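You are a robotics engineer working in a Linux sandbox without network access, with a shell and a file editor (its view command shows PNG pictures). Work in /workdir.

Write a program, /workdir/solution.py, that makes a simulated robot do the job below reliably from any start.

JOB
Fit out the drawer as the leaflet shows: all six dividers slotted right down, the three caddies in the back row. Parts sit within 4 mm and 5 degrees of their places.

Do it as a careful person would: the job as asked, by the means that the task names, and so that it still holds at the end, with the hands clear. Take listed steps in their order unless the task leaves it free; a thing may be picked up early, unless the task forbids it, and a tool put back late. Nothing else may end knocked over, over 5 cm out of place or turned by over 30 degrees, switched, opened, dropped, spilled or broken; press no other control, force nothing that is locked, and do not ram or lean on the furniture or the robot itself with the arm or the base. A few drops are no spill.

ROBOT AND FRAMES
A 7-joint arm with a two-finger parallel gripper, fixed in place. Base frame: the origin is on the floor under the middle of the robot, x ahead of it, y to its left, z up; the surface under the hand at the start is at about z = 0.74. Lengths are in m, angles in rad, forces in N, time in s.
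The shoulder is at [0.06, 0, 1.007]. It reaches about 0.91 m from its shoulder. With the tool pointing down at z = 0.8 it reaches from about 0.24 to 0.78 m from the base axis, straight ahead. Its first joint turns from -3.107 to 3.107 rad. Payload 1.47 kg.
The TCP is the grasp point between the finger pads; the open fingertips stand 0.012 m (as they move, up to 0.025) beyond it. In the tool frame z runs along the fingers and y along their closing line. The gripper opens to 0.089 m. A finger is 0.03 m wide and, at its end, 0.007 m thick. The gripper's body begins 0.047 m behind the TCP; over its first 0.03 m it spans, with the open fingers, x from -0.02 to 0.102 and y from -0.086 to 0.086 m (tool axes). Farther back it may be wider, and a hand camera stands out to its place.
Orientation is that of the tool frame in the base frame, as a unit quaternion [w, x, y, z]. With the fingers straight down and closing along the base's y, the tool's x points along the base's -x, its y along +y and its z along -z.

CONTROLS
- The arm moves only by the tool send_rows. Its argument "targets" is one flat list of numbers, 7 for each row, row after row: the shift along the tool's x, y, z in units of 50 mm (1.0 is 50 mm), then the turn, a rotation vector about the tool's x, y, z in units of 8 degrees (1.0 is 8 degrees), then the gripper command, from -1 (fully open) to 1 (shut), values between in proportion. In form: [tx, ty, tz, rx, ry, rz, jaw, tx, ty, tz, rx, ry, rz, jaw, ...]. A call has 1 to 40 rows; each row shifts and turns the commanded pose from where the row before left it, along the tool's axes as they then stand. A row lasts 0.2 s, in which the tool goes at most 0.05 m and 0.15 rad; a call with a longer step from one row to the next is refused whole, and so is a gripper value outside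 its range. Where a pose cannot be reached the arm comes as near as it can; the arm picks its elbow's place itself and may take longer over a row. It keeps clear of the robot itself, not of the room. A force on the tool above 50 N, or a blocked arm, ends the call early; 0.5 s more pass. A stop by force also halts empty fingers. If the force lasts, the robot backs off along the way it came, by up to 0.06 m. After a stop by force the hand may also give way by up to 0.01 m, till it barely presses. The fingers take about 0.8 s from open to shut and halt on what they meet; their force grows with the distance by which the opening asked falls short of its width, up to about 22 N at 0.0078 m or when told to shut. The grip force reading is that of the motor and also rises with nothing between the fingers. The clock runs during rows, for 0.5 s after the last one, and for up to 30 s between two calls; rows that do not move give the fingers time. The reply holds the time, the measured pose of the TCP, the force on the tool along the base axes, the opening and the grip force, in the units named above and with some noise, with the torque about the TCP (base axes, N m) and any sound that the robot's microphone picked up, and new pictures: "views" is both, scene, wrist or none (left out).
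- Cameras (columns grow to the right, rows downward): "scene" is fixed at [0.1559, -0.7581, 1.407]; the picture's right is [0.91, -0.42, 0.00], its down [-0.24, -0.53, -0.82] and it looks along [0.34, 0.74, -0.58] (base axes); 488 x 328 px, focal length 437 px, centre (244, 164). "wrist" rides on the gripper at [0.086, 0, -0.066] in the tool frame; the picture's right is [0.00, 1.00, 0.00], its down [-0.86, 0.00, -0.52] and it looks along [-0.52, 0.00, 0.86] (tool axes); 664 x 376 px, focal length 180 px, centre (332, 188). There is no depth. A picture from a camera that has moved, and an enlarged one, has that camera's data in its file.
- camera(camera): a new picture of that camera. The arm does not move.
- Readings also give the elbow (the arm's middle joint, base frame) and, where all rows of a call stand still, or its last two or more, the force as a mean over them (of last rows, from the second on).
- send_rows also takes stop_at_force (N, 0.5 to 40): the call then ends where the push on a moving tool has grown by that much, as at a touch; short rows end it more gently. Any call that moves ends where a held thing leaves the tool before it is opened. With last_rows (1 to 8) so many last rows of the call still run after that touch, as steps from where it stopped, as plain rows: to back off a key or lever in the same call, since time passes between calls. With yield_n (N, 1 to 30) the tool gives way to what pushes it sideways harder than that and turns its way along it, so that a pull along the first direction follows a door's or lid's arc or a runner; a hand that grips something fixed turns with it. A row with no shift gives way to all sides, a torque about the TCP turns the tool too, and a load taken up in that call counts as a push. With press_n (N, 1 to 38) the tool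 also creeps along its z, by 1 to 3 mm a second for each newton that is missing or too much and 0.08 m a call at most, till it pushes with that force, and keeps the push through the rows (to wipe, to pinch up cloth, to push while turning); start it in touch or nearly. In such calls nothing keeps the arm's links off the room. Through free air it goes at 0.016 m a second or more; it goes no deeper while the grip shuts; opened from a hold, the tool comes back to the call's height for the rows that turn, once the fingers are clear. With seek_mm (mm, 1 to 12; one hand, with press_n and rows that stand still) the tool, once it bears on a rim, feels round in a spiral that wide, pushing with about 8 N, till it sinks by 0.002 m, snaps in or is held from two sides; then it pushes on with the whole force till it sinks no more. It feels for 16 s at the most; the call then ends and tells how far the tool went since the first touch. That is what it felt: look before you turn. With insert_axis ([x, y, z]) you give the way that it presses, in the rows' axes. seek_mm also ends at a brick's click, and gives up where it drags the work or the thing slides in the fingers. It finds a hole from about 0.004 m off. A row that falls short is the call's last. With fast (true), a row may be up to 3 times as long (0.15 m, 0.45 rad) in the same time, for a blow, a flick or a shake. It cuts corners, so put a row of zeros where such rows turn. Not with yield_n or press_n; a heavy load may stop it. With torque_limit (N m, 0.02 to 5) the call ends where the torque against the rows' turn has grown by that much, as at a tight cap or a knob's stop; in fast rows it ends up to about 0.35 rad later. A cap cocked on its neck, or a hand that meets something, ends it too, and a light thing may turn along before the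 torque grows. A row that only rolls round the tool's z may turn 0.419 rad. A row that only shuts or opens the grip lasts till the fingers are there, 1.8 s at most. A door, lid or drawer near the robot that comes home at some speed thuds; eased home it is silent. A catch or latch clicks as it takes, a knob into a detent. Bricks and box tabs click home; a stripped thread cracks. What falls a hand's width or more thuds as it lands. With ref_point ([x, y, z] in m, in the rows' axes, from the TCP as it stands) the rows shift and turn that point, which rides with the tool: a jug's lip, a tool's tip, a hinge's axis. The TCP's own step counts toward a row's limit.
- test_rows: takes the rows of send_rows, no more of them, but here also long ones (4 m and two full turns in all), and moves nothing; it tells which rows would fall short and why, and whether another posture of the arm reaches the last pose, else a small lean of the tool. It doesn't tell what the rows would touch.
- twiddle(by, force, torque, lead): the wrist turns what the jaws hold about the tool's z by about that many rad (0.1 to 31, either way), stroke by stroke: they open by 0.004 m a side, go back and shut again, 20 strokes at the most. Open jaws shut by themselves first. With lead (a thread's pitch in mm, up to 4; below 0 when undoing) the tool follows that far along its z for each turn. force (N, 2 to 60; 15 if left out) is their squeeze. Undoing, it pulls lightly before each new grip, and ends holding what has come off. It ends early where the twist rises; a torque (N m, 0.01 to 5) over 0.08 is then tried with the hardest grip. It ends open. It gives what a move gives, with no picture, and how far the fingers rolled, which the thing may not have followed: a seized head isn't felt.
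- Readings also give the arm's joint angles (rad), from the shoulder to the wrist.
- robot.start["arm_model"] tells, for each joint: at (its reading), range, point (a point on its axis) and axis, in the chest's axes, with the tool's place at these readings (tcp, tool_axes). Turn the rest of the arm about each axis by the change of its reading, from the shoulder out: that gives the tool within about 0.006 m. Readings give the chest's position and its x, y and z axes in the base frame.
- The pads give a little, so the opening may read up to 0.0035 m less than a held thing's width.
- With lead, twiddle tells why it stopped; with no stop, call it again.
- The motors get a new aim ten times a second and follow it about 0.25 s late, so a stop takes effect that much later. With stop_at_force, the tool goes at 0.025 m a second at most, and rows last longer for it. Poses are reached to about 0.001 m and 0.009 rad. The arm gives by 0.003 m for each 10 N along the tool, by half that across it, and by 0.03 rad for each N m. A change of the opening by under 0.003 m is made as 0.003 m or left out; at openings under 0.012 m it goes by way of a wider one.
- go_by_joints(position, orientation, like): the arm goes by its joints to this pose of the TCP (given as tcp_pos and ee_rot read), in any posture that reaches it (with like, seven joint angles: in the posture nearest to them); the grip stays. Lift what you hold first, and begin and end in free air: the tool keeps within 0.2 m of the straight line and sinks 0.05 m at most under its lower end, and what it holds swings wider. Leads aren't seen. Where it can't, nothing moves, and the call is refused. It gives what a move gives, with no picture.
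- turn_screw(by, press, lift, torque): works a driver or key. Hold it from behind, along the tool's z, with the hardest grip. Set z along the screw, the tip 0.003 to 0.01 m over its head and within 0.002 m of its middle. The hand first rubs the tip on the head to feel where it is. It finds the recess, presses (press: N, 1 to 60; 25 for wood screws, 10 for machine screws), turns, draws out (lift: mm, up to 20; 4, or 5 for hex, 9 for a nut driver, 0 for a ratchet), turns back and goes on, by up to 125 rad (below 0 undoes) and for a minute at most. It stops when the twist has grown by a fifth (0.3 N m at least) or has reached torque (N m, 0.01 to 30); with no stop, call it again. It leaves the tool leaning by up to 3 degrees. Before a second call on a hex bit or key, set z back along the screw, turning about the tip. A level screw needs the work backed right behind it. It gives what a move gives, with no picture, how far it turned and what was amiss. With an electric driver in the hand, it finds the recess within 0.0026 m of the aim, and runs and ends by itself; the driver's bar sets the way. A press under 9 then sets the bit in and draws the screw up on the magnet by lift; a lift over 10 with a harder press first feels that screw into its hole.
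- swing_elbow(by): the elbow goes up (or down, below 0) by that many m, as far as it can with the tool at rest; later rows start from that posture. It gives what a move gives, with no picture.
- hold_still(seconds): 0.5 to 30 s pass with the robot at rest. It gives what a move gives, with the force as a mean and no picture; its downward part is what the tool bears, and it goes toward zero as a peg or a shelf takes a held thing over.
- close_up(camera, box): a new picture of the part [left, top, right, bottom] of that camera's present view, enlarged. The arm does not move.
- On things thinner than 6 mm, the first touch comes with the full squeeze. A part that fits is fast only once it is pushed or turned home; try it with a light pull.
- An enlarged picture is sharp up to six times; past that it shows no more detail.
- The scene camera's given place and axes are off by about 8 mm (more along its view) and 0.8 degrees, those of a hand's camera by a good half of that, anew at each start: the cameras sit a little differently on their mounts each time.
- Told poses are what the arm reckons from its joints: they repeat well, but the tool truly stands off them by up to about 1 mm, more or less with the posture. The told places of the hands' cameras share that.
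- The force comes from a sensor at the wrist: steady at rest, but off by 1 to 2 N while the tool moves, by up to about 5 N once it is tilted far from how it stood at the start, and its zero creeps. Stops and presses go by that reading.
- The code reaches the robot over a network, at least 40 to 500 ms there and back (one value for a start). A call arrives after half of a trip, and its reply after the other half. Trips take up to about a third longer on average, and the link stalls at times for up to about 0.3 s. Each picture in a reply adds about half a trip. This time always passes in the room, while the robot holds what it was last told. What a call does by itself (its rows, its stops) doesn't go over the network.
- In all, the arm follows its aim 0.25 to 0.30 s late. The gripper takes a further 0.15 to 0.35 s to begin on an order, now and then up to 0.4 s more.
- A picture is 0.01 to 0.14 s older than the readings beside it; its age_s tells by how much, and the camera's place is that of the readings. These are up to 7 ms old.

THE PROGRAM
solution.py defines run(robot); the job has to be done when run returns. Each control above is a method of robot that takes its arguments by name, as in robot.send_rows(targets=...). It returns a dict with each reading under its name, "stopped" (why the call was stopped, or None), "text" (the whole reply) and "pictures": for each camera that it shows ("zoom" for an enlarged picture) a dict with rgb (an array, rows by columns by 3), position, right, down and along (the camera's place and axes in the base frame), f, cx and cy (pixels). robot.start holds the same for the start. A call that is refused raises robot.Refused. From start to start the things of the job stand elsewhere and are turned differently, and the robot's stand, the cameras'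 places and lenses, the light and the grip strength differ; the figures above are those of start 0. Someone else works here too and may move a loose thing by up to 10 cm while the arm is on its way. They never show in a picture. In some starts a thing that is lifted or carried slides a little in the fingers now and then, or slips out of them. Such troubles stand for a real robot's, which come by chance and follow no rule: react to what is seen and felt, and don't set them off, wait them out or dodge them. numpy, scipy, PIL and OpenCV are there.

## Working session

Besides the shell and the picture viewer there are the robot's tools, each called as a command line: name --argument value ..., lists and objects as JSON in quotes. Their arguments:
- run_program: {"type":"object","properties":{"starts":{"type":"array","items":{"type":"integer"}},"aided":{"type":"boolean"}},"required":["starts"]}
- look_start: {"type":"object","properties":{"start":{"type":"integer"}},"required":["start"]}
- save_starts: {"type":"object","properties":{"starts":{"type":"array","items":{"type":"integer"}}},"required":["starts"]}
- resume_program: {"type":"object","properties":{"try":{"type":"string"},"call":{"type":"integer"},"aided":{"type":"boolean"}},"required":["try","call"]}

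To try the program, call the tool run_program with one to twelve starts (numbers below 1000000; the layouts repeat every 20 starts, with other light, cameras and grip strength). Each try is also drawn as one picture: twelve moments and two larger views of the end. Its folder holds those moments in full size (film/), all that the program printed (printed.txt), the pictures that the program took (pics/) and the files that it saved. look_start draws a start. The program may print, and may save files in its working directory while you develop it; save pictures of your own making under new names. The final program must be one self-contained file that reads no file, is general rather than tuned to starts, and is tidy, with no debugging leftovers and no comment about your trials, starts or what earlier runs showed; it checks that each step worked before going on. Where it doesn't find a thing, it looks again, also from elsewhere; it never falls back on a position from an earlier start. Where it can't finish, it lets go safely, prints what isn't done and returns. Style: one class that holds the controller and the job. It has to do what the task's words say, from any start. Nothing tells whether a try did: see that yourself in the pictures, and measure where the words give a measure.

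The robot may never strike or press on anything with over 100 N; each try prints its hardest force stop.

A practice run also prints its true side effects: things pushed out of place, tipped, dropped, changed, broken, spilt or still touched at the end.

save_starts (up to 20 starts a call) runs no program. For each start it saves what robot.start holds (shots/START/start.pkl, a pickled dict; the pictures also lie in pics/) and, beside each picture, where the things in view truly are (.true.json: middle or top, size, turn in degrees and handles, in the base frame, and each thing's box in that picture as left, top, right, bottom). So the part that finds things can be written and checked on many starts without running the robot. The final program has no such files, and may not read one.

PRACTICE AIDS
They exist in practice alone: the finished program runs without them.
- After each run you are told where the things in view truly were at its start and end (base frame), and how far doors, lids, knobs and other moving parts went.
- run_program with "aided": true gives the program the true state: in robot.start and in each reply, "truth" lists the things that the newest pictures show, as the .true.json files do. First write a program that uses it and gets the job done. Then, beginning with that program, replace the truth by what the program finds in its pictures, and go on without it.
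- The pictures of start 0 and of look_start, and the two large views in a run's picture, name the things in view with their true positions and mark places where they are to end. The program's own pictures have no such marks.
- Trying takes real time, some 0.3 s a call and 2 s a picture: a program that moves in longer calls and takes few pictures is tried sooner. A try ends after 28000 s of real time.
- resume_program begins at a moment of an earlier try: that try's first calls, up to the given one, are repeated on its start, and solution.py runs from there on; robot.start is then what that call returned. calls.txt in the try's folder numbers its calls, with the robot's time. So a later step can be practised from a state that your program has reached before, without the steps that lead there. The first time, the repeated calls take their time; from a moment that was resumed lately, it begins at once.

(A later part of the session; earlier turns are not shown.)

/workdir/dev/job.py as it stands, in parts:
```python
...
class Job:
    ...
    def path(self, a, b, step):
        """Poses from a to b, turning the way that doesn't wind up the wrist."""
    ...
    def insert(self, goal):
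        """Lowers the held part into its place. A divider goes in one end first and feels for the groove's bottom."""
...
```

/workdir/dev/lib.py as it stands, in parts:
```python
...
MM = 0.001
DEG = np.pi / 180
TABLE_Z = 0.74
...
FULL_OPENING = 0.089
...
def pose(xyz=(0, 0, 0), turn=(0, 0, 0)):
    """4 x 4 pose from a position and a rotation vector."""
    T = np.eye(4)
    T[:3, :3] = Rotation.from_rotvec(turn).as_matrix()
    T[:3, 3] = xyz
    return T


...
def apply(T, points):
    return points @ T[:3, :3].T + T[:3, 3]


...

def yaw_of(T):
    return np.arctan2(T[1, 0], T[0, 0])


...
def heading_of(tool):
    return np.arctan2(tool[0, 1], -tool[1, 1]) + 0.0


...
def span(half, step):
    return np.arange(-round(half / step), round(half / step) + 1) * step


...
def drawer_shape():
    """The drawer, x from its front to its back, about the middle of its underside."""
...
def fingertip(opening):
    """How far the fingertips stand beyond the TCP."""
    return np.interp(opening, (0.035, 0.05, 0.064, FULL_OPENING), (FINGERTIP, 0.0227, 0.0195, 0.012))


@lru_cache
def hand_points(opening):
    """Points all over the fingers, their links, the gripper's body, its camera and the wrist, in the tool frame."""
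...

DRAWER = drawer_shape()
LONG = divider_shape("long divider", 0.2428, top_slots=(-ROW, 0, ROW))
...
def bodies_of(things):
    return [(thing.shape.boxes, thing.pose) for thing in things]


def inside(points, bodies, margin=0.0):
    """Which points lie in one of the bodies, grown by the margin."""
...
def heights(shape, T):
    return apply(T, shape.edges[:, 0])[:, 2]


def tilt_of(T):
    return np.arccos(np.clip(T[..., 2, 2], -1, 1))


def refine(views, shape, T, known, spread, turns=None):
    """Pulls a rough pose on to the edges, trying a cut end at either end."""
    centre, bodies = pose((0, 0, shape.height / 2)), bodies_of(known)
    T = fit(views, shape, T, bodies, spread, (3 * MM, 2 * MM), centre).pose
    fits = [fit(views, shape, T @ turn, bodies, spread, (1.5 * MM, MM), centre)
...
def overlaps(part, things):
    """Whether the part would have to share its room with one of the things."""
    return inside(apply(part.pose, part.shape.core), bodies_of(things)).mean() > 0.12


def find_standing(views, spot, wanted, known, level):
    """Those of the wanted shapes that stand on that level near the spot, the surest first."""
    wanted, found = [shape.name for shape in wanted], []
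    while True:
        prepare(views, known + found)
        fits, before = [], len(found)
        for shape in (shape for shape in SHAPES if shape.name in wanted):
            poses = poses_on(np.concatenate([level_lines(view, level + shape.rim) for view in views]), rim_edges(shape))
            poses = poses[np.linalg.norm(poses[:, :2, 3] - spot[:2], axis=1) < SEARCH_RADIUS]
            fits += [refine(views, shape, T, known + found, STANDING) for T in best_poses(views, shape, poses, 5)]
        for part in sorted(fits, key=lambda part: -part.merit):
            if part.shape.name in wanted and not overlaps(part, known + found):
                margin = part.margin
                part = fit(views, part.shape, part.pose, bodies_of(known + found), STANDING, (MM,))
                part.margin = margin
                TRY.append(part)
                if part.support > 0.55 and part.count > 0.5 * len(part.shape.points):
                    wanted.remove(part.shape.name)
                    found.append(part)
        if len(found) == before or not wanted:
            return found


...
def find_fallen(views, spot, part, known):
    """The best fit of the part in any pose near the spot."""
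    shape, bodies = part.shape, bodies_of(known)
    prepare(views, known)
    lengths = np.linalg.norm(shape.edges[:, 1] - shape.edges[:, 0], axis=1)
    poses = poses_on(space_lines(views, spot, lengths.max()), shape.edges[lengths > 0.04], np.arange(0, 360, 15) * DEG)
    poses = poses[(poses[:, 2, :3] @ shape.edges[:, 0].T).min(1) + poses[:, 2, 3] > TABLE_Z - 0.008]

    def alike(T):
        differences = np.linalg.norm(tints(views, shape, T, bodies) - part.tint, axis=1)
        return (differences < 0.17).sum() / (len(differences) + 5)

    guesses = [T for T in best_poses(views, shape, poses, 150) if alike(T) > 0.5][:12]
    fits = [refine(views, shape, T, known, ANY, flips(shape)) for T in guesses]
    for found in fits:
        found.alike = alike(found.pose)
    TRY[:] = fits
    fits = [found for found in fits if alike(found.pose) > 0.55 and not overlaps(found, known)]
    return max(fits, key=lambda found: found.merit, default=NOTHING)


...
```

```bash
cd /workdir/dev; cat job.py
```

```text
# ---------------------------------------------------------------- the job

CAMERA_IN_TOOL = pose((0.0863, 0, -0.066)) @ pose(turn=(0, -0.5439, 0)) @ pose(turn=(0, 0, np.pi / 2))
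PICTURE = np.array([664, 376])
OPEN = 0.018
CARRY = 0.11
CRUISE = 0.15
REACH = 0.63
SLIDING = (0.01, 0.01, 0.0005, 0.001, 0.001, 0.05)
FREE = (0.01, 0.01, 0.005, 0.03, 0.02, 0.05)
CALIBRATION_POSES = [(0, 0, 0.25, 0, 0), (0, 0.18, 0.22, 0, 15), (0, 0, 0.22, 70, 10), (-0.03, 0, 0.18, 0, 35),
                     (0, 0, 0.22, -70, 10), (0, -0.18, 0.22, 0, 15)]
WALLS = [upright((0.02, 0.145, RIM)), upright((0.02, -0.145, RIM)), upright((0.125, 0, RIM), np.pi / 2),
         upright((-0.124, 0, RIM), np.pi / 2)]


class Job:
    def __init__(self, robot):
        self.robot = robot
        self.take(robot.start)
        self.aim = self.tool.copy()
        self.jaw = -1.0
        self.mount = np.eye(4)
        self.drawer = None
        self.parts = []
        self.held = None
        self.shoulder = np.array(robot.start["chest position"]) + robot.start["arm_model"]["point"][0]

    # ------------------------------------------------------------ moving

    def take(self, reply):
        w, x, y, z = reply["ee_rot"]
        self.reply, self.tool = reply, pose(reply["tcp_pos"], Rotation.from_quat([x, y, z, w]).as_rotvec())

    def bearing(self, T):
        return np.arctan2(T[1, 3] - self.shoulder[1], T[0, 3] - self.shoulder[0])

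    def wrist_angle(self, T):
        return wrap(heading_of(T) - self.bearing(T))

    def stretch(self, T):
        """How far the wrist is from the shoulder when the tool stands at T."""
        offset = T[:3, 3] - 0.247 * T[:3, 2] - self.shoulder
        along = offset @ T[:3, 2]
        return np.hypot(along, np.linalg.norm(offset - along * T[:3, 2]) - 0.076)

    def path(self, a, b, step):
        """Poses from a to b, turning the way that doesn't wind up the wrist."""
        turn = self.wrist_angle(b) - self.wrist_angle(a) + wrap(self.bearing(b) - self.bearing(a))
        rest = untwist(inverse(upright((0, 0, 0), turn) @ a) @ b)[3:]
        count = int(max(np.linalg.norm(b[:3, 3] - a[:3, 3]) / step, (abs(turn) + np.linalg.norm(rest)) / 0.12)) + 1
        poses = []
        for k in np.arange(1, count + 1) / count:
            T = upright((0, 0, 0), k * turn) @ a @ pose(turn=k * rest)
            T[:3, 3] = a[:3, 3] + k * (b[:3, 3] - a[:3, 3])
            poses.append(T)
        return poses

    def move(self, *goals, step=0.035, **options):
        """Goes through the goals; tells whether nothing stopped it."""
        poses = [self.aim]
        for goal in goals:
            poses += self.path(poses[-1], goal, step)
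        for first in range(0, len(poses) - 1, 40):
            leg = poses[first:first + 41]
            rows = [np.r_[untwist(inverse(a) @ b) / ([0.05] * 3 + [8 * DEG] * 3), self.jaw] for a, b in zip(leg, leg[1:])]
            self.take(self.robot.send_rows(targets=np.ravel(rows).tolist(), views="none", **options))
            self.aim = self.tool.copy() if self.reply["stopped"] else leg[-1]
            if self.reply["stopped"]:
                return False
        return True

    def travel(self, *goals, **options):
        """Goes through free air and makes sure that it got there."""
        arrived = self.move(*goals, **options)
        miss = untwist(inverse(self.aim) @ self.tool)
        if not arrived or np.abs(miss[:3]).max() > 4 * MM or np.abs(miss[3:]).max() > 0.04:
            self.aim = self.tool.copy()
            raise RuntimeError(self.reply["stopped"] or "the arm fell short")
        self.aim = self.aim @ twist(0.3 * miss)

    def grip(self, opening):
        self.jaw = float(1 - 2 * opening / FULL_OPENING)
        self.take(self.robot.send_rows(targets=[0.0] * 6 + [self.jaw], views="none"))

    def go_by_joints(self, T):
        x, y, z, w = Rotation.from_matrix(T[:3, :3]).as_quat()
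        like = [float(q) for q in (self.bearing(T), -0.2, 0, 2.0, 0, 1.3, -self.wrist_angle(T))]
        self.take(self.robot.go_by_joints(position=T[:3, 3].tolist(), orientation=[w, x, y, z], like=like))
        self.aim = self.tool.copy()

    # ------------------------------------------------------------ looking

    def view_of(self, picture, on_hand=True):
        axes = np.array([picture[key] for key in ("right", "down", "along")]).T
        told = pose(picture["position"], Rotation.from_matrix(axes).as_rotvec())
        tool = told @ inverse(CAMERA_IN_TOOL)
        return Record(image=cv2.GaussianBlur(picture["rgb"].astype(np.float32), (0, 0), 0.7), told=told, tool=tool,
                      camera=told @ self.mount if on_hand else told, focal=picture["f"],
                      centre=np.array([picture["cx"], picture["cy"]]) - 0.5,
                      bodies=[(hand_boxes(self.reply["opening"]), tool)] * on_hand)

    def look(self, box=None):
        if box is None:
            return self.view_of(self.robot.camera(camera="wrist")["pictures"]["wrist"])
        return self.view_of(self.robot.close_up(camera="wrist", box=[int(b) for b in box])["pictures"]["zoom"])

    def look_at(self, points):
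        """An enlarged picture of the part of the view that the points take up."""
        wide = Record(camera=self.tool @ CAMERA_IN_TOOL @ self.mount, focal=self.focal, centre=PICTURE / 2)
        pixels = np.clip(project(wide, points)[0], 0, PICTURE)
        middle, half = (pixels.max(0) + pixels.min(0)) / 2, (pixels.max(0) - pixels.min(0)) / 2 + 12
        half = PICTURE * np.clip((half / PICTURE).max(), 0.15, 0.5)
        middle = np.clip(middle, half, PICTURE - half)
        return self.look(np.r_[middle - half, middle + half])

    def go_over(self, T):
        """Takes the empty hand to T, well above everything on the way."""
        up = self.drawer[2, 3] + CRUISE
        self.travel(raised(self.aim, max(up - self.aim[2, 3], 0)), raised(T, max(up - T[2, 3], 0)), T)

    def go_to_see(self, eye, heading, lean=15 * DEG):
        """Puts the camera at eye, or as near to it as the reach allows."""
        inward = upright((0, 0, 0), self.bearing(pose(eye)))[:3, 0] * -0.01
        options = [(extra + 4 * k, hand_down(eye + k * inward, heading, lean + extra * DEG) @ pose(-CAMERA_IN_TOOL[:3, 3]))
                   for k in range(25) for extra in range(0, 41, 5)]
        self.go_over(min(options, key=lambda option: option[0] + 1e5 * max(self.stretch(option[1]) - REACH, 0))[1])

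    def views_round(self, spot, height=0.24):
        frame, views = upright(spot, self.bearing(pose(spot))), []
        for x, y in ((-0.03, 0), (0.04, -0.08), (0.04, 0.08)):
            eye = apply(frame, np.array((x, y, height)))
            self.go_to_see(eye, self.bearing(pose(eye)))
            views.append(self.look_at(apply(frame, np.array([(-0.14, 0, 0), (0.14, 0, 0), (0, -0.2, 0), (0, 0.2, 0)]))))
        return views

    def things(self, but=None):
        """The drawer and the parts whose places are known."""
        return [Record(shape=DRAWER, pose=self.drawer)] + [p for p in self.parts if p is not but and p.pose is not None]

    # ------------------------------------------------------------ the drawer and the kit

    def drawer_guesses(self):
        for name, picture in self.robot.start["pictures"].items():
            yield spot_drawer(self.view_of(picture, on_hand=name == "wrist"))
        height = self.robot.start["tcp_pos"][2]
        for bearing in np.array((0, 45, -45, 90, -90)) * DEG:
            self.go_by_joints(upright((0, 0, height), bearing) @ hand_down((0.4, 0, 0), 0, 30 * DEG))
            yield spot_drawer(self.look())

    def find_drawer(self):
        """Finds the drawer, and from six looks at it where the hand's camera truly sits."""
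        for guess in self.drawer_guesses():
            if guess.support < 0.6:
                continue
            frame = upright((*guess.pose[:2, 3], TABLE_Z + BOARD), self.bearing(guess.pose))
            views, sightings = [], []
            for k, (x, y, z, turn, lean) in enumerate(CALIBRATION_POSES):
                T = frame @ hand_down((x, y, z), turn * DEG, lean * DEG)
                self.travel(T) if k else self.go_by_joints(T)
                view = self.look()
                seen = spot_drawer(view)
                if seen.support > 0.65 and np.linalg.norm(seen.pose[:3, 3] - frame[:3, 3]) < 0.08:
                    views.append(view)
                    sightings.append(seen)
                elif not k:
                    break
            if len(views) >= 4:
                mount, drawer, quality = solve_mount(views, sightings)
                trace('cal', len(views), round(quality, 2), untwist(mount) * 1000, untwist(drawer) * 1000) #dbg
                if quality > 0.7:
                    self.mount, self.drawer, self.focal = mount, drawer, views[0].focal
                    return
        raise RuntimeError("the drawer is nowhere to be seen")

    def follow_drawer(self, views):
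        """Brings the drawer's pose up to date, for it is loose, and that of the parts in it."""
        loose = [part for part in self.parts if part.pose is not None and part.place is None]
        bodies = bodies_of(loose) + [(p.shape.boxes, p.pose) for p in self.parts if p.place is not None]
        guess = snap(views, DRAWER, self.drawer, bodies, {0: span(0.005, MM), 1: span(0.005, MM)}, np.eye(4))
        seen = fit(views, DRAWER, guess, bodies, SLIDING)
        if seen.support < 0.6:
            seen = fit(views, DRAWER, self.level(spot_drawer(views[0]).pose), bodies_of(loose), SLIDING, (0.004, 0.002, MM))
        trace('    drawer', untwist(inverse(self.drawer) @ seen.pose) * 1000, '%.2f %d' % (seen.support, seen.count)) #dbg
        if seen.support < 0.6:
            raise RuntimeError("the drawer can't be made out")
        self.drawer = self.level(seen.pose)
        for part in self.parts:
            if part.place is not None:
                part.pose = self.drawer @ part.place

    def level(self, T):
        """The drawer's pose nearest to T that only slides it on its board."""
        offset = inverse(self.drawer) @ T
        return self.drawer @ upright((*offset[:2, 3], 0), yaw_of(offset))

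    def survey(self):
        """Looks all round the drawer until every part is found."""
        for x, y in ((0, 0.235), (0, -0.235), (0, 0.33), (0, -0.33), (0.15, 0), (-0.15, 0)):
            missing = [shape for shape, _ in STEPS]
            for part in self.parts:
                missing.pop([shape.name for shape in missing].index(part.shape.name))
            if not missing:
                return
            spot = apply(self.drawer, np.array((x, y, HEIGHT)))
            for seen in find_standing(self.views_round(spot), spot, missing, self.things(), self.drawer[2, 3]):
                self.parts.append(Record(shape=seen.shape, pose=seen.pose, home=seen.pose, place=None))
                trace('found', seen.shape.name, untwist(inverse(self.drawer) @ seen.pose) * 1000, '%.2f' % seen.support, int(seen.margin)) #dbg

    # ------------------------------------------------------------ one part

    def clear(self, tool, opening, things):
        """Whether the hand has room at that pose."""
        points = apply(tool, hand_points(opening))
        return points[:, 2].min() > self.drawer[2, 3] and not inside(points, bodies_of(things), 1.5 * MM).any()

    def plan(self, part, place):
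        """How to hold the part, as the tool's pose in the part's frame, and which way round it is to go in."""
        shape, options = part.shape, []
        turns = [np.eye(4)] + [HALF_TURN] * (not shape.cut_end)
        for lean in (0, 10, 20, 30, 40, 45):
            for side in turns:
                for along in (0, 0.021, 0.03) if shape is MIDDLE else (0,):
                    grasp = side @ hand_down((along, 0, shape.height - shape.grip_depth), 0, lean * DEG)
                    for goal in (place @ turn for turn in turns):
                        tools = part.pose @ grasp, self.drawer @ goal @ grasp
                        stretch = max(self.stretch(raised(T, height)) for T in tools for height in (0, CARRY))
                        cost = lean + 1000 * along + 5000 * max(stretch - REACH, 0)
                        options.append((cost + 3 * sum(self.wrist_angle(T) ** 2 for T in tools), grasp, goal, tools))
        for cost, grasp, goal, tools in sorted(options, key=lambda option: option[0]):
            if self.clear(tools[0], OPEN, self.things()) and self.clear(tools[1], OPEN, self.things(part)):
                trace('  plan', shape.name, round(cost), untwist(grasp)[:3] * 1000, 'lean', round(np.arccos(-grasp[2, 2]) / DEG)) #dbg
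                return grasp, goal
        raise RuntimeError(f"the hand has no room at the {shape.name}")

    def inspect(self, part, grasp):
        """Looks at the part from both sides of where it should be; tells whether it is there."""
        shape, views = part.shape, []
        tool = part.pose @ grasp
        frame = upright(apply(part.pose, np.array((0, 0, shape.height))), heading_of(tool))
        for side in (-1, 1):
            self.go_to_see(apply(frame, np.array((0.3 * shape.length, side * 0.05, 0.17))), heading_of(tool))
            views.append(self.look_at(apply(part.pose, shape.points)))
        others = self.things(part)
        guess = snap(views, shape, part.pose, bodies_of(others), {0: span(0.005, MM), 1: span(0.005, MM), 2: span(0.004, MM)}, np.eye(4))
        seen = refine(views, shape, guess, others, FREE)
        trace('  inspect', untwist(inverse(part.pose) @ seen.pose) * 1000, '%.2f %d' % (seen.support, seen.count), int(seen.margin)) #dbg
        if seen.support > 0.6:
            part.pose = seen.pose
        return seen.support > 0.6

    def search(self, part):
        """Finds a part again that is not where it was."""
        spot = part.pose[:3, 3].copy()
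        spot[2] = self.drawer[2, 3] + HEIGHT
        views = self.views_round(spot)
        for level in (0, FLOOR, -BOARD):
            for seen in find_standing(views, spot, [part.shape], self.things(part), self.drawer[2, 3] + level):
                part.pose = seen.pose
                return
        raise LookupError(f"the {part.shape.name} is nowhere to be seen")

    def pick_up(self, part, grasp):
        self.grip(OPEN)
        self.go_over(raised(part.pose, 0.045) @ grasp)
        if not self.move(part.pose @ grasp, stop_at_force=6):
            raise RuntimeError(f"the fingers met something on their way to the {part.shape.name}")
        self.grip(0)
        if not 0.003 < self.reply["opening"] < 0.009:
            raise RuntimeError(f"the fingers didn't shut on the {part.shape.name}")
        self.held = Record(part=part, origin=part.pose, pose=between_pads(inverse(self.tool) @ part.pose))
        view = self.look(self.grip_box())
        self.held.pose = settle_in_hand(view, part.shape, self.held.pose)
        self.held.seen = see_in_hand(view, part.shape, self.held.pose).pose
        self.travel(raised(self.aim, 0.02), step=0.01)
        self.travel(raised(self.aim, self.drawer[2, 3] + CARRY - self.held_pose()[2, 3]))
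        self.check_grip()

    def held_pose(self):
        return self.tool @ self.held.pose

    def grip_box(self):
        return (166, 0, 498, 188) if self.held.part.shape.length > 0.15 else (133, 30, 531, 255)

    def check_grip(self):
        """Makes sure that the part still sits in the fingers as it did."""
        shape = self.held.part.shape
        if self.reply["opening"] < 0.003:
            raise RuntimeError(f"the {shape.name} slipped out")
        view = self.look(self.grip_box())
        seen = see_in_hand(view, shape, self.held.seen)
        top = np.array([(x, 0, shape.height) for x in (0, min(shape.length / 2, 0.1) * np.sign(seen.pose[0, 0]))])
        slide = np.linalg.norm(apply(seen.pose, top) - apply(self.held.seen, top), axis=1).max()
        trace('    grip %.1f %.2f' % (slide * 1000, seen.support), self.true_held()) #dbg
        if slide > 0.0032 or seen.support < 0.65:
            raise RuntimeError(f"the {shape.name} slid in the fingers")
        return view

    def true_held(self): #dbg
        L = [apply(inverse(self.held_pose()), np.array(t['centre'])) * 1000 for t in self.robot.truth or [] if t['name'].endswith(self.held.part.shape.name)] #dbg
        return min(L, key=np.linalg.norm) if L else '' #dbg

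    def insert(self, goal):
        """Lowers the held part into its place. A divider goes in one end first and feels for the groove's bottom."""
        part = self.held.part
        half, deep = part.shape.length / 2, RIM - FLOOR
        tilt, lead = (0, 0) if part.shape is CADDY else (0.031, 0.0015)

        def at(depth, along, tilt=0.0):
            end = pose((along - half, aside, deep - depth), (0, -tilt, 0))
            return self.drawer @ goal @ end @ pose((half, 0, 0)) @ inverse(self.held.pose)

        def offset(x):
            return apply(inverse(self.drawer @ goal) @ self.held_pose(), np.array((x, 0, 0))) - (x, 0, 0)

        for aside in np.array((0, 0.7, -0.7)) * MM:
            for height in (CARRY - RIM, 0.008):
                self.travel(at(-height, lead, tilt))
                close = self.check_grip()
                self.follow_drawer([self.look(), close])
            self.travel(at(-0.003, lead, tilt))
            self.report(goal, 'above') #dbg
            entered, along = self.move(at(0.004, lead, tilt), step=0.002, stop_at_force=5), -0.8 * lead
            if entered and lead and not self.move(at(0.004, along, tilt), step=0.0004, stop_at_force=3):
                along = offset(-half)[0] + 0.4 * MM
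            self.report(goal, 'pushed') #dbg
            if entered and self.move(at(0.004, along), at(0.01, 0.7 * along), step=0.002, stop_at_force=6):
                self.report(goal, 'entered') #dbg
                self.check_grip()
                for limit in (8, 16):
                    if offset(0)[2] > 0.0015:
                        self.move(at(deep + 0.003, 0.7 * along), step=0.005, stop_at_force=limit)
                        self.report(goal, 'down') #dbg
                if offset(0)[2] < 0.008:
                    return self.let_go(self.drawer @ goal)
            self.report(goal, 'failed') #dbg
            trace('! entry failed', part.shape.name, self.reply['time'], round(offset(0)[2] * 1000)) #dbg
            self.travel(raised(self.aim, deep + 0.015 - offset(0)[2]), step=0.01)
            self.check_grip()
        raise RuntimeError(f"the {part.shape.name} doesn't go in")

    def report(self, goal, tag): #dbg
        half = self.held.part.shape.length / 2 #dbg
        P = inverse(self.drawer @ goal) @ self.held_pose(); R = (self.drawer @ goal)[:3, :3] #dbg
        ends = apply(P, np.array([(-half, 0, 0), (half, 0, 0)])) - [(-half, 0, 0), (half, 0, 0)] #dbg
        trace('    %-8s' % tag, 'A', ends[0] * 1000, 'B', ends[1] * 1000, 'F', np.array(self.reply['force']) @ R, 'T', np.array(self.reply['wrist_torque']) @ R) #dbg

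    def state(self): #dbg
        return dict(note=getattr(self, 'note', None), held=self.held and (self.held.part.shape.name, self.held.pose), parts=[(p.shape.name, p.pose) for p in self.parts], tool=self.tool) #dbg

    def let_go(self, where):
        self.grip(OPEN)
        self.held.part.pose, self.held = where, None
        self.travel(raised(self.aim, 0.045), step=0.015)

    def put_down(self):
        """Leaves the hand empty: stands a held part where it came from, or else on a wall of the drawer."""
        if self.held and self.reply["opening"] < 0.003:
            self.held.part.pose, self.held = self.held_pose(), None
        if not self.held:
            return self.grip(OPEN)
        part, grasp = self.held.part, inverse(self.held.pose)
        if part.shape is CADDY:
            spot = part.home
        elif apart(part.shape, raised(self.held.origin, self.held_pose()[2, 3] - self.held.origin[2, 3]), self.held_pose()) < 0.02:
            spot = self.held.origin
        else:
            spots = [self.drawer @ wall @ turn for wall in WALLS for turn in (np.eye(4), HALF_TURN)]
            spot = min(spots, key=lambda T: apart(part.shape, T, self.held_pose()) + 50 * max(self.stretch(T @ grasp) - REACH, 0))
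        up = self.drawer[2, 3] + CARRY + 0.02
        self.travel(raised(self.aim, max(up - self.held_pose()[2, 3], 0)), raised(spot, up - spot[2, 3]) @ grasp, raised(spot, 0.045) @ grasp)
        self.move(raised(spot, -0.006) @ grasp, step=0.005, stop_at_force=8)
        self.let_go(spot)

    def is_home(self, part, place):
        twins = [np.eye(4)] + [HALF_TURN] * (not part.shape.cut_end)
        return min(apart(part.shape, part.pose, self.drawer @ place @ twin) for twin in twins) < 0.003

    def do_step(self, shape, place):
        spare = [part for part in self.parts if part.shape is shape and part.place is None]
        if not spare:
            raise LookupError(f"no {shape.name} was found")
        part = min(spare, key=lambda part: np.linalg.norm(part.pose[:3, 3] - (self.drawer @ place)[:3, 3]))
        for _ in range(8):
            try:
                self.put_down()
                grasp, goal = self.plan(part, place)
                if not self.inspect(part, grasp):
                    self.search(part)
                    continue
                if self.is_home(part, place):
                    part.place, part.pose = place, self.drawer @ place
                    return
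                grasp, goal = self.plan(part, place)
                self.pick_up(part, grasp)
                self.insert(goal)
            except RuntimeError as trouble:
                trace('! trouble', self.reply['time'], shape.name, trouble) #dbg
        raise LookupError(f"the {shape.name} could not be put in")

    def run(self):
        self.find_drawer()
        self.grip(OPEN)
        self.survey()
        for shape, place in STEPS:
            self.do_step(shape, place)


def MAIN(job): #dbg
    try: job.run() #dbg
    except LookupError as e: trace('! GAVE UP', e) #dbg
```

```bash
cd /workdir/dev; cat tap.py drop1.py t10.py data.py show.py; ls; ls ../runs
```

```text
# ---- development wrapper
import inspect, pickle, sys, time, traceback
np.set_printoptions(precision=2, suppress=True, linewidth=200)
TRACE = open('trace.txt', 'w')


def trace(*a):
    print(*a, file=TRACE, flush=True)
    if str(a[0]).startswith('!'): print(*a)


class Tap:
    def __init__(s, robot):
        s.robot, s.start, s.Refused, s.log, s.job, s.calls = robot, robot.start, robot.Refused, [], None, 0
        s.truth = None

    def __getattr__(s, name):
        def call(**k):
            r = getattr(s.robot, name)(**k)
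            s.calls += 1
            if r.get('pictures'): s.truth = r.get('truth')
            j = s.job
            tag = '/'.join([f.function for f in inspect.stack(0)[1:8] if f.function not in ('call', 'run', '<module>', 'look', '<listcomp>', '<genexpr>')][::-1])
            if r.get('stopped') or 'heard' in r['text']:
                trace('   stop', s.calls, r.get('time'), tag, r.get('stopped', '') and r['stopped'][:60], [l for l in r['text'].split('\n') if 'heard' in l])
            for cam, p in (r.get('pictures') or {}).items():
                extra = getattr(j, 'state', lambda: {})()
                e = dict(p, tag=tag, cam=cam, call=s.calls, time=r.get('time'), opening=j.reply['opening'], mount=j.mount, drawer=getattr(j, 'drawer', None), truth=r.get('truth'), **extra)
                e['jpg'] = cv2.imencode('.png', e.pop('rgb'))[1]
                s.log.append(e)
            return r
        return call


def run(robot):
    tap = Tap(robot)
    tap.job = Job(tap)
    t0 = time.process_time()
    try:
        MAIN(tap.job)
    except Exception:
        trace('! CRASH', traceback.format_exc()[-900:])
    finally:
        pickle.dump(tap.log, open('log.pkl', 'wb'))
        trace('! end: calls', tap.calls, 'pics', len(tap.log), 'time', tap.job.reply.get('time'), 'cpu', int(time.process_time() - t0))


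def drop_it(job, part, place, rng):
    grasp, goal = job.plan(part, place)
    job.inspect(part, grasp)
    job.pick_up(part, grasp)
    end = job.drawer @ goal @ pose((0, 0, CARRY - FLOOR)) @ inverse(job.held.pose)
    poses = [job.aim] + job.path(job.aim, end, 0.035)
    n = int(rng.integers(0, len(poses)))
    poses = (poses + [end, end])[:n + 3]
    jaw = float(1 - 2 * 0.014 / FULL_OPENING)
    rows = [np.r_[untwist(inverse(a) @ b) / ([0.05] * 3 + [8 * DEG] * 3), jaw if i >= n else 1.0] for i, (a, b) in enumerate(zip(poses, poses[1:]))]
    job.take(job.robot.send_rows(targets=np.ravel(rows).tolist(), views="none")); job.aim = job.tool.copy(); job.jaw = jaw
    part.pose, job.held = poses[n] @ job.held.pose, None


def MAIN(job):
    rng = np.random.default_rng(int(job.robot.start['pictures']['scene']['rgb'].sum()))
    job.find_drawer(); job.grip(OPEN); job.survey()
    k = int(rng.choice([0, 1, 2, 2, 3, 3, 4, 5]))
    drops = [k, 4 if k < 4 else 6, 7]
    for i, (shape, place) in enumerate(STEPS):
        if i < k: job.do_step(shape, place)
        elif i in drops:
            try:
                part = [p for p in job.parts if p.shape is shape and p.place is None and p.pose is not None][0]
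                drop_it(job, part, place, rng)
                spot = part.pose[:3, 3].copy(); spot[2] = job.drawer[2, 3] + 0.03
                part.pose = None
                job.note = (shape.name, spot)
                job.views_round(spot, 0.27)
                job.note = None
            except RuntimeError as e:
                trace('! trouble', e); job.put_down()
from data import *
BY={s.name:s for s in S.SHAPES}
D=pickle.load(open('drops.pkl','rb')); ims=[]; extra=[]; run=None; out={}
sel=[int(a) for a in sys.argv[1:]]
old=pickle.load(open('dropposes.pkl','rb')) if sel else {}
for k,d in enumerate(D):
    if d['run']!=run: extra=[]; run=d['run']
    e=d['es'][0]; name,spot=e['note']; sh=BY[name]
    if sel and k not in sel:
        if k in old: extra.append(S.Record(shape=sh,pose=old[k]))
        continue
    for g in d['es']: g['rgb']=cv2.imdecode(g['jpg'],1)
    V=[view(g) for g in d['es']]
    known=[S.Record(shape=S.DRAWER,pose=e['drawer'])]+[S.Record(shape=BY[n],pose=P) for n,P in e['parts'] if P is not None]+extra
    known+=d['holders']
    for th in known:
        if th.shape.name in BY:
            g=S.fit(V,th.shape,th.pose,S.bodies_of([x for x in known if x is not th]),(0.003,)*3+(0.03,)*3,(0.003,0.002,0.001))
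            if g.support>0.6 and g.count>30: th.pose=g.pose
    t=time.time(); f=S.find_fallen(V,spot,S.Record(shape=sh,tint=d['tint'][name]),known); t=time.time()-t
    if not f.count: print(k,name,'none',[(int(g.merit),round(g.alike,2)) for g in S.TRY][:6]); continue
    c=S.apply(f.pose,np.array((0,0,sh.height/2)))
    T=min([x for g in d['es'] for x in g['truth'] if x['name'].endswith(name)],key=lambda x:np.linalg.norm(x['centre']-c))
    others=[g.merit for g in S.TRY if np.linalg.norm(S.apply(g.pose,np.array((0,0,sh.height/2)))-c)>0.01]
    print(k,name[:6],'%.2f %d m%d next%d flip%d a%.2f'%(f.support,f.count,f.merit,max(others+[0]),f.margin,f.alike),'err',np.round((c-T['centre'])*1000),'tilt',round(np.degrees(np.arccos(f.pose[2,2]))),T.get('tilt'),'%.0fs'%t)
    if np.linalg.norm(c-T['centre'])<0.005: extra.append(f); out[k]=f.pose
    if sel: print([(int(g.merit),round(g.support,2),round(float(g.alike),2),np.round((S.apply(g.pose,np.array((0,0,sh.height/2)))-T["centre"])*1000).tolist()) for g in S.TRY])
    if sel: ims+=[outline(S,g['rgb'].copy(),v,sh,f.pose,S.bodies_of(known)) for g,v in zip(d['es'],V)]
if sel: save('a',tile(ims,3))
else: pickle.dump(out,open('dropposes.pkl','wb'))
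import sys; sys.path.insert(0,'/workdir/dev')
import pickle, json, glob, time, numpy as np, cv2
import lib as S
from show import *
np.set_printoptions(precision=2,suppress=True,linewidth=170)
CAMERA_IN_TOOL = S.pose((0.0863, 0, -0.066)) @ S.pose(turn=(0, -0.5439, 0)) @ S.pose(turn=(0, 0, np.pi / 2))
def view(e,mount=None,hand=True,opening=None):
    told=np.eye(4); told[:3,:3]=S.Rotation.from_matrix(np.array([e[k] for k in ('right','down','along')]).T).as_matrix(); told[:3,3]=e['position']
    if mount is None: mount=e.get('mount',np.eye(4))
    tool=told@S.inverse(CAMERA_IN_TOOL)
    return S.Record(rgb=e['rgb'],image=cv2.GaussianBlur(e['rgb'].astype('f4'),(0,0),0.7),told=told,tool=tool,camera=told@mount,focal=e['f'],centre=np.array([e['cx'],e['cy']])-.5,
        bodies=[(S.hand_boxes(e.get('opening',opening)),tool)] if hand else [])
def true_drawer(truth):
    T={t['name']:t for t in truth}
    if 'grooved drawer' in T:
        f=T['grooved drawer']; return S.upright((*f['centre'][:2],0.749),f['yaw']*S.DEG+np.pi/2)@S.pose((0.0175,0,0))
    f=T['full-width divider']; return S.upright((*f['centre'][:2],0.749),f['yaw']*S.DEG)@S.pose((0.012,-0.187,0))
def load(f):
    L=pickle.load(open(f if f.endswith('pkl') else f'/workdir/runs/{f}/log.pkl','rb'))
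    for e in L:
        if 'jpg' in e: e['rgb']=cv2.imdecode(e['jpg'],1)
    return L
SH={'long divider':S.LONG,'full-width divider':S.FULL,'middle divider':S.MIDDLE,'short divider':S.SHORT,'oak caddy':S.CADDY}
def true_parts(truth):
    return [(SH[t['name']],S.upright((*t['centre'][:2],0.749),t['yaw']*S.DEG+(t['name']=='oak caddy')*np.pi/2)) for t in truth if t['name'] in SH]
import sys, pickle
sys.path.insert(0,'/workdir')
import numpy as np, cv2
def tile(ims, cols):
    h=max(i.shape[0] for i in ims); w=max(i.shape[1] for i in ims)
    rows=(len(ims)+cols-1)//cols
    out=np.zeros((rows*h,cols*w,3),np.uint8)
    for k,i in enumerate(ims):
        if i.ndim==2: i=np.dstack([i]*3)
        out[k//cols*h:k//cols*h+i.shape[0],k%cols*w:k%cols*w+i.shape[1]]=np.clip(i,0,255)
    return out
def save(name,im): cv2.imwrite('/workdir/v/'+name+'.png',np.clip(im,0,255).astype(np.uint8)[...,::-1] if im.ndim==3 else np.clip(im,0,255).astype(np.uint8))
def outline(S,im,view,shape,T,bodies=(),colour=(0,255,0),k=1):
    P=S.apply(T,shape.points); px,d=S.project(view,P)
    ok=~S.hidden(P,view.camera[:3,3],list(bodies)+[(shape.boxes,T)]+view.bodies)&(d>0.02)
    for p in px[ok]:
        if abs(p).max()<5000: cv2.circle(im,(int(((p[0]+.5)*k-.5)*16),int(((p[1]+.5)*k-.5)*16)),12,colour,-1,cv2.LINE_AA,4)
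    return im
addtint.py
build.sh
core.py
data.py
drop1.py
dropposes.pkl
drops.pkl
exp1.py
exp2.py
exp3.py
exp4.py
fit1.py
fit2.pkl
fit2.py
fit3.pkl
fit3.py
fit4.py
fitcaddy.py
geo.py
job.py
lib.py
mkdrops.py
o1.py
port.py
port2.py
port3.py
proto.py
show.py
t1.py
t10.py
t11.py
t12.py
t13.py
t2.py
t3.py
t4.py
t5.py
t6.py
t7.py
t8.py
t9.py
tap.py
002_start5
003_start5
004_start5
005_start5
006_start5
007_start5
008_start5
009_start5
010_start5
011_start5
012_start0
012_start1
012_start2
012_start3
012_start4
012_start6
012_start7
012_start8
013_start0
013_start1
013_start10
013_start11
013_start12
013_start13
013_start14
013_start15
013_start2
013_start3
013_start4
013_start9
014_start1
014_start10
014_start14
014_start16
014_start17
014_start3
014_start4
014_start9
015_start8
016_start0
016_start1
016_start10
016_start11
016_start2
016_start3
016_start4
016_start5
016_start6
016_start7
016_start8
016_start9
017_start6
017_start7
018_start5
018_start6
018_start7
018_start8
019_start11
019_start12
019_start13
019_start15
019_start16
019_start17
019_start18
019_start19
019_start2
019_start5
019_start7
019_start8
020_start5
021_start5
```

```bash
cd /workdir/dev; sed -n 322,428p lib.py
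```

```text
    best = (peaks / (peaks + SAT) * (1 - 0.6 * away ** 2)).argmax(1) + 1
    before, at, after = c[rows, best - 1], c[rows, best], c[rows, best + 1]
    found.offset = found.offsets[best] + 0.25 * (before - after) / np.minimum(before - 2 * at + after, -1e-6)
    found.weight = np.where(peaks.max(1) > 2.5, at / (at + 8), 0)
    return found


def shift_across(found, shape, T):
    """How far the pieces move across their edges in the picture when the shape stands at T."""
    pixels = project(found.view, apply(T, shape.points[found.index]))[0]
    return ((pixels - found.pixels) * found.normals).sum(1)


def jacobian(function, count):
    base = function(np.zeros(count))
    return base, np.stack([(function(step) - base) / 1e-5 for step in np.eye(count) * 1e-5], 1)


def robust_solve(residuals, weights, state, spread, tolerance):
    """The step that best zeroes the residuals, outliers discounted, with state kept near zero by spread."""
    base, slopes = jacobian(residuals, len(state))
    step = np.zeros(len(state))
    for _ in range(8):
        w = weights / (1 + ((base + slopes @ step) / tolerance) ** 2)
        normal = slopes.T @ (slopes * w[:, None]) + np.diag(1 / np.square(spread))
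        step = -np.linalg.solve(normal, slopes.T @ (w * base) + state / np.square(spread))
    return step, np.sqrt(np.diag(np.linalg.inv(normal)))


def snap(views, shape, T, bodies, grids, pivot):
    """The pose with the most edge under its outline, among all steps {axis: values} about the pivot."""
    steps = np.zeros((int(np.prod([len(g) for g in grids.values()])), 6))
    steps[:, list(grids)] = np.stack(np.meshgrid(*grids.values()), -1).reshape(len(steps), -1)
    extent = np.abs(steps).max(0)
    reach = np.linalg.norm(extent[:3]) + extent[3:].max() * np.abs(shape.points).max()
    score = np.zeros(len(steps))
    for view in views:
        found = edge_profiles(view, shape, T, bodies, reach)
        if found is None:
            continue
        slopes = jacobian(lambda v: shift_across(found, shape, T @ pivot @ twist(v) @ inverse(pivot)), 6)[1]
        strength = (found.contrast / (found.contrast + 15)).astype(np.float32)
        for profile, slope in zip(strength, slopes):
            score += np.interp(steps @ slope, found.offsets, profile)
    return T @ pivot @ twist(steps[score.argmax()]) @ inverse(pivot)


def fit(views, shape, T, bodies, spread, reaches=(1.5 * MM, MM, 0.7 * MM), pivot=np.eye(4)):
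    """Refines a pose on the edges near it. Spread is how far it may be off, along and about the pivot's axes."""
    state, error, support, count, founds = np.zeros(6), np.array(spread), 0.0, 0, []

    def moved(v):
        return T @ pivot @ twist(v) @ inverse(pivot)

    for reach in reaches:
        founds = [edge_profiles(view, shape, moved(state), bodies, reach) for view in views]
        founds = [pick_edges(found) for found in founds if found is not None]
        if not founds:
            break

        def residuals(step):
            return np.concatenate([shift_across(f, shape, moved(state + step)) - f.offset for f in founds])

        weights, scale = (np.concatenate([getattr(f, key) for f in founds]) for key in ("weight", "scale"))
        step, error = robust_solve(residuals, weights, state, spread, np.maximum(0.3 * reach * scale, 0.4))
        agrees = (weights > 0.3) & (np.abs(residuals(step)) < np.maximum(0.5 * MM * scale, 0.7))
        state, support, count = state + step, agrees.mean(), int(agrees.sum())
    return Record(shape=shape, pose=moved(state), error=error, support=support, count=count, merit=count * support ** 2,
                  seen=np.concatenate([f.index for f in founds] + [[0]]))


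# ---------------------------------------------------------------- finding things

def edge_map(view):
    """For each direction and pixel, how much it speaks for an edge (above 0) or against one (below 0)."""
    gx, gy = (cv2.Sobel(view.image, cv2.CV_32F, *order, scale=1 / 8) for order in ((1, 0), (0, 1)))
    xx, xy, yy = (cv2.GaussianBlur((a * b).sum(2), (0, 0), 0.7) for a, b in ((gx, gx), (gx, gy), (gy, gy)))
    across = np.arctan2(2 * xy, xx - yy) / 2
    size = np.sqrt((gx ** 2 + gy ** 2).sum(2))
    rows, columns = np.indices(size.shape, np.float32)
    sides = [cv2.remap(size, columns + s * np.cos(across), rows + s * np.sin(across), cv2.INTER_LINEAR) for s in (-1, 1)]
    strength = (size >= np.maximum(*sides)) * np.clip((size - 1.5) / (size + 2), 0, 1)
    layers = []
    for k in range(DIRECTIONS):
        match = np.clip(2 - np.abs(np.sin(across + np.pi / 2 - k * np.pi / DIRECTIONS)) / 0.17, 0, 1)
        layer = cv2.dilate((strength * match).astype(np.float32), np.ones((3, 3)))
        layers.append(cv2.GaussianBlur(layer, (0, 0), 0.7) - cv2.blur(layer, (25, 25)) / 2 - 0.1)
    layers = np.array(layers)
    layers[:, [0, -1]] = layers[:, :, [0, -1]] = 0
    return layers


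def explain(view, shape, T, bodies):
    """Takes the edges of a known thing out of the view's edge map."""
    points = apply(T, shape.points)
    reach = shape.directions @ T[:3, :3].T * shape.spans[:, None] * 0.6
    (starts, depth), (ends, _) = project(view, points - reach), project(view, points + reach)
    seen = (depth > 0.02) & ~hidden(points, view.camera[:3, 3], bodies + [(shape.boxes, T)])
    mask = np.zeros(view.image.shape[:2], np.uint8)
    cv2.polylines(mask, list(np.stack([starts, ends], 1)[seen].round().astype(np.int32)), False, 1, 4)
    view.edges[:, mask > 0] = np.minimum(view.edges[:, mask > 0], 0)


def edge_scores(views, shape, poses, stride=3):
    """How well the edge maps bear out the shape at each of many poses."""
    points, directions = shape.points[::stride].astype(np.float32), shape.directions[::stride].astype(np.float32)
    scores = np.zeros(len(poses))
```

```bash
cd /workdir; ls start0/pics; ls runs/018_start6 runs/018_start6/film; ls v | head -30; cat runs/018_start6/printed.txt | tail -20
```

```text
000_scene.json
000_scene.png
000_wrist.json
000_wrist.png
runs/018_start6:
calls.txt
film
film.png
log.pkl
pics
printed.txt
solution.py
trace.txt

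runs/018_start6/film:
00_0s.png
01_18s.png
02_44s.png
03_71s.png
04_95s.png
05_114s.png
06_144s.png
07_174s.png
08_220s.png
09_265s.png
10_331s.png
11_387s.png
a.png
a1.png
a4.png
a5.png
b.png
dr.png
lay.py
leafA.png
leafB.png
o.png
o2.png
p_ortho.png
p_raw.png
scenes0.png
scenes1.png
side.png
sv0.png
sv1.png
sv2.png
wrists0.png
wrists1.png
! trouble 375.7 caddy stopped in row 7: the held thing left the tool; the commanded pose is now the measured one
! GAVE UP the caddy is nowhere to be seen
! end: calls 291 pics 109 time 387.1 cpu 41
```

View /workdir/runs/018_start6/film.png

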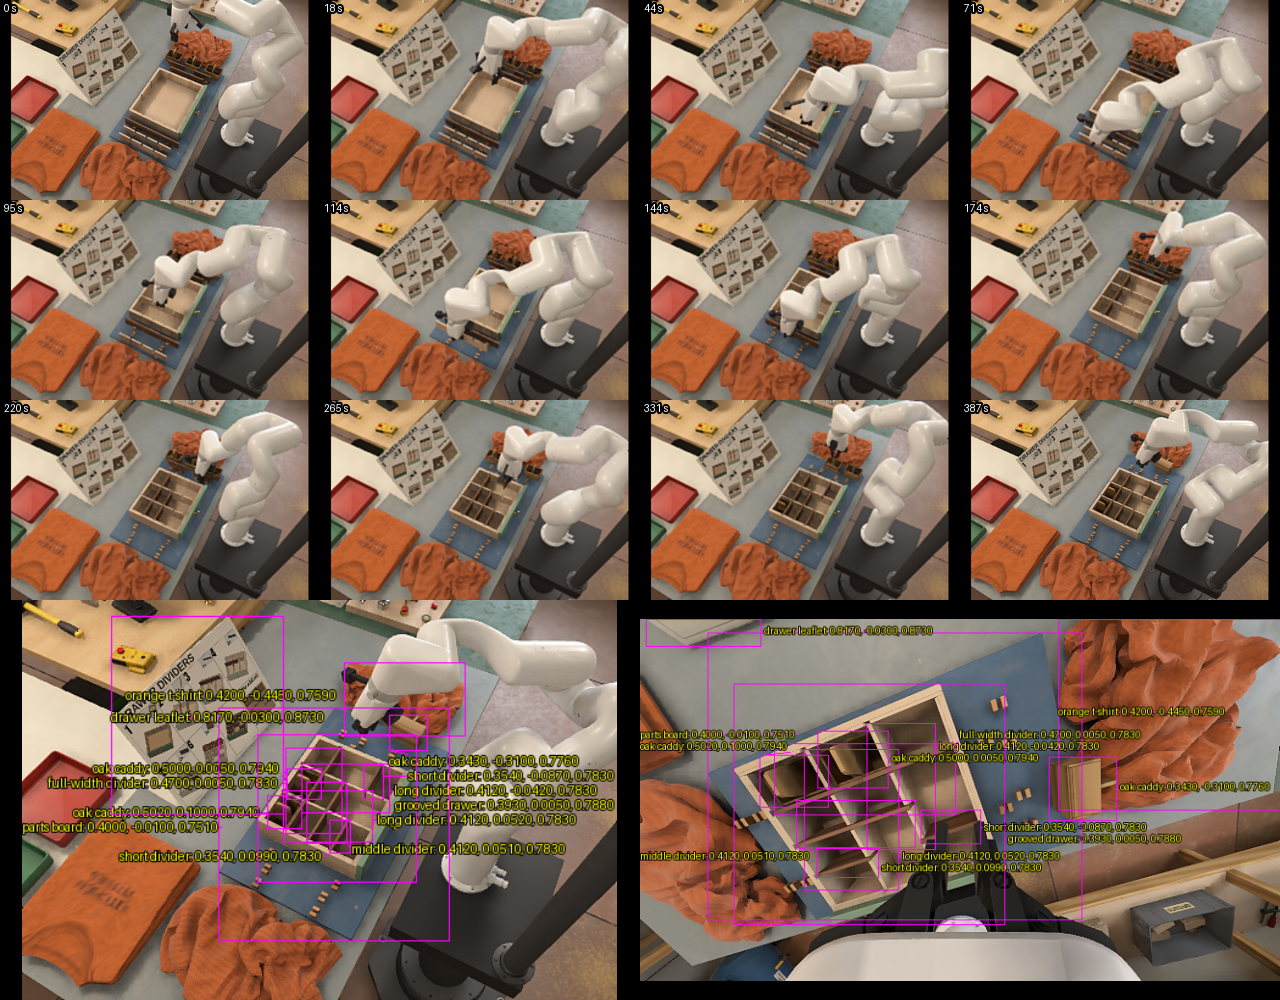

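```bash
cd /workdir/dev; cp lib.py lib_v1.py; cp job.py job_v1.py
python - <<'EOF'
import re
s=open('lib.py').read()
a=s.index('@lru_cache\ndef holds_on'); b=s.index('DRAWER = drawer_shape()')
s=s[:a]+'''def pinches_on(box, axis):
    """Tool poses in which the pads get a fair hold on a box, squeezing it across that axis; with depth and area."""
    axes, size = np.eye(3), box[:, 1] - box[:, 0]
    tip = fingertip(size[axis])
    pad = np.array(list(product(np.linspace(-0.0125, 0.0125, 6), (0,), tip - np.arange(0.001, 0.037, 0.002))))
    for (normal, along), side, flip in product(permutations({0, 1, 2} - {axis}), (-1, 1), (-1, 1)):
        depths = (0.034, 0.022, 0.015) + (0.0045,) * int(size[normal] < 0.01)
        for shift, angle, depth in product(span(size[along] / 2, 0.018), span(60 * DEG, 15 * DEG), depths):
            y = flip * axes[axis]
            z = -side * np.cos(angle) * axes[normal] + np.sin(angle) * axes[along]
            grasp = np.eye(4)
            grasp[:3, :3] = np.c_[np.cross(y, z), y, z]
            grasp[:3, 3] = box.mean(1) + shift * axes[along] + side * size * axes[normal] / 2 + (depth - tip) * z
            touch = apply(grasp, pad)
            area = ((touch > box[:, 0]) & (touch < box[:, 1])).all(1).sum() * 1e-5
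            if area > min(3e-4, 0.019 * size[normal]):
                yield grasp, depth, area


@lru_cache
def holds_on(pinches):
    """All ways to take hold of a shape. The fingers may come at a thin board askew and scoop it up as they shut."""
    holds = []
    for box, axis in pinches:
        box = np.reshape(box, (3, 2))
        width = box[axis, 1] - box[axis, 0]
        scoops = [(angle, pose(turn=(angle, 0, 0))) for angle in span(45 * DEG * (width < 0.01), 15 * DEG)]
        for (grasp, depth, area), (angle, askew) in product(pinches_on(box, axis), scoops):
            approach = grasp @ askew
            approach[:3, 3] += (grasp[:3, 2] - approach[:3, 2]) * (fingertip(width) - depth / 2)
            opening = min(round(depth * np.tan(abs(angle)) + width / np.cos(angle) + 0.008, 3), FULL_OPENING)
            cost = 400 * abs(grasp[0, 3]) + 600 * (0.034 - depth) - 2e4 * area + 25 * (width > 0.08) + abs(angle) / DEG
            holds.append(Record(grasp=grasp, approach=approach, width=width, opening=opening, cost=cost))
    return holds


'''+s[b:]
s=s.replace('''    fits = [found for found in fits if alike(found.pose) > 0.55 and not overlaps(found, known)]
''','''    fits = [found for found in fits if alike(found.pose) > 0.45 and not overlaps(found, known) and rests_on(found, known)]
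''')
s=s.replace('if alike(T) > 0.5][:12]','if alike(T) > 0.4][:14]')
s=s.replace('''def find_standing(''','''def rests_on(part, things):
    """Whether the part touches one of the things or is low enough to lie on the table or on a cloth."""
    low = heights(part.shape, part.pose).min() < TABLE_Z + 0.04
    return low or inside(apply(part.pose, np.r_[part.shape.points, part.shape.skin]), bodies_of(things), 5 * MM).any()


def find_standing(''')
s=s.replace('''def tilt_of(T):
    return np.arccos(np.clip(T[..., 2, 2], -1, 1))
''','''def tilt_of(T):
    """The angle between the frame's z and straight up."""
    return np.arccos(np.clip(T[2, 2], -1, 1))


def middle_of(part):
    return apply(part.pose, np.array((0, 0, part.shape.height / 2)))
''')
s=s.replace('''def yaw_of(T):''','''def backed(tool, distance):
    return tool @ pose((0, 0, -distance))


def yaw_of(T):''')
s=s.replace("return np.arctan2(tool[0, 1], -tool[1, 1]) + 0.0","return np.arctan2(tool[0, 1], -tool[1, 1])")
open('lib.py','w').write(s)
EOF
python - <<'EOF'
import sys,time; sys.path.insert(0,'/workdir/dev')
import lib as S
for sh in S.SHAPES:
    t=time.time(); h=S.holds_on(sh.pinches); print(sh.name,len(h),round(time.time()-t,2))
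print(len(S.hand_points(0.018)))
EOF
python t10.py 3 2>&1 | tail -3
```

```text
long divider 14524 0.6
full-width divider 16480 0.71
middle divider 12092 0.5
short divider 7316 0.35
caddy 4252 0.28
2562
3 long d 0.99 275 m267 next230 flip95 a0.72 err [27.  1.  0.] tilt 174 21 10s
[(80, np.float64(0.59), 0.34, [-309.0, -19.0, -24.0]), (118, np.float64(0.59), 0.69, [12.0, 1.0, 57.0]), (230, np.float64(0.96), 0.72, [17.0, -9.0, 0.0]), (129, np.float64(0.62), 0.74, [5.0, -6.0, 57.0]), (131, np.float64(0.63), 0.74, [5.0, -6.0, 57.0]), (144, np.float64(0.67), 0.75, [-15.0, -26.0, 57.0]), (120, np.float64(0.59), 0.64, [27.0, 16.0, 57.0]), (267, np.float64(0.99), 0.72, [27.0, 1.0, 0.0]), (153, np.float64(0.84), 0.54, [11.0, -11.0, -0.0]), (127, np.float64(0.62), 0.74, [3.0, -8.0, 57.0]), (126, np.float64(0.61), 0.7, [10.0, -1.0, 57.0]), (122, np.float64(0.58), 0.67, [17.0, 6.0, 57.0]), (114, np.float64(0.7), 0.53, [10.0, -11.0, 1.0]), (124, np.float64(0.64), 0.44, [20.0, -20.0, 9.0])]
```

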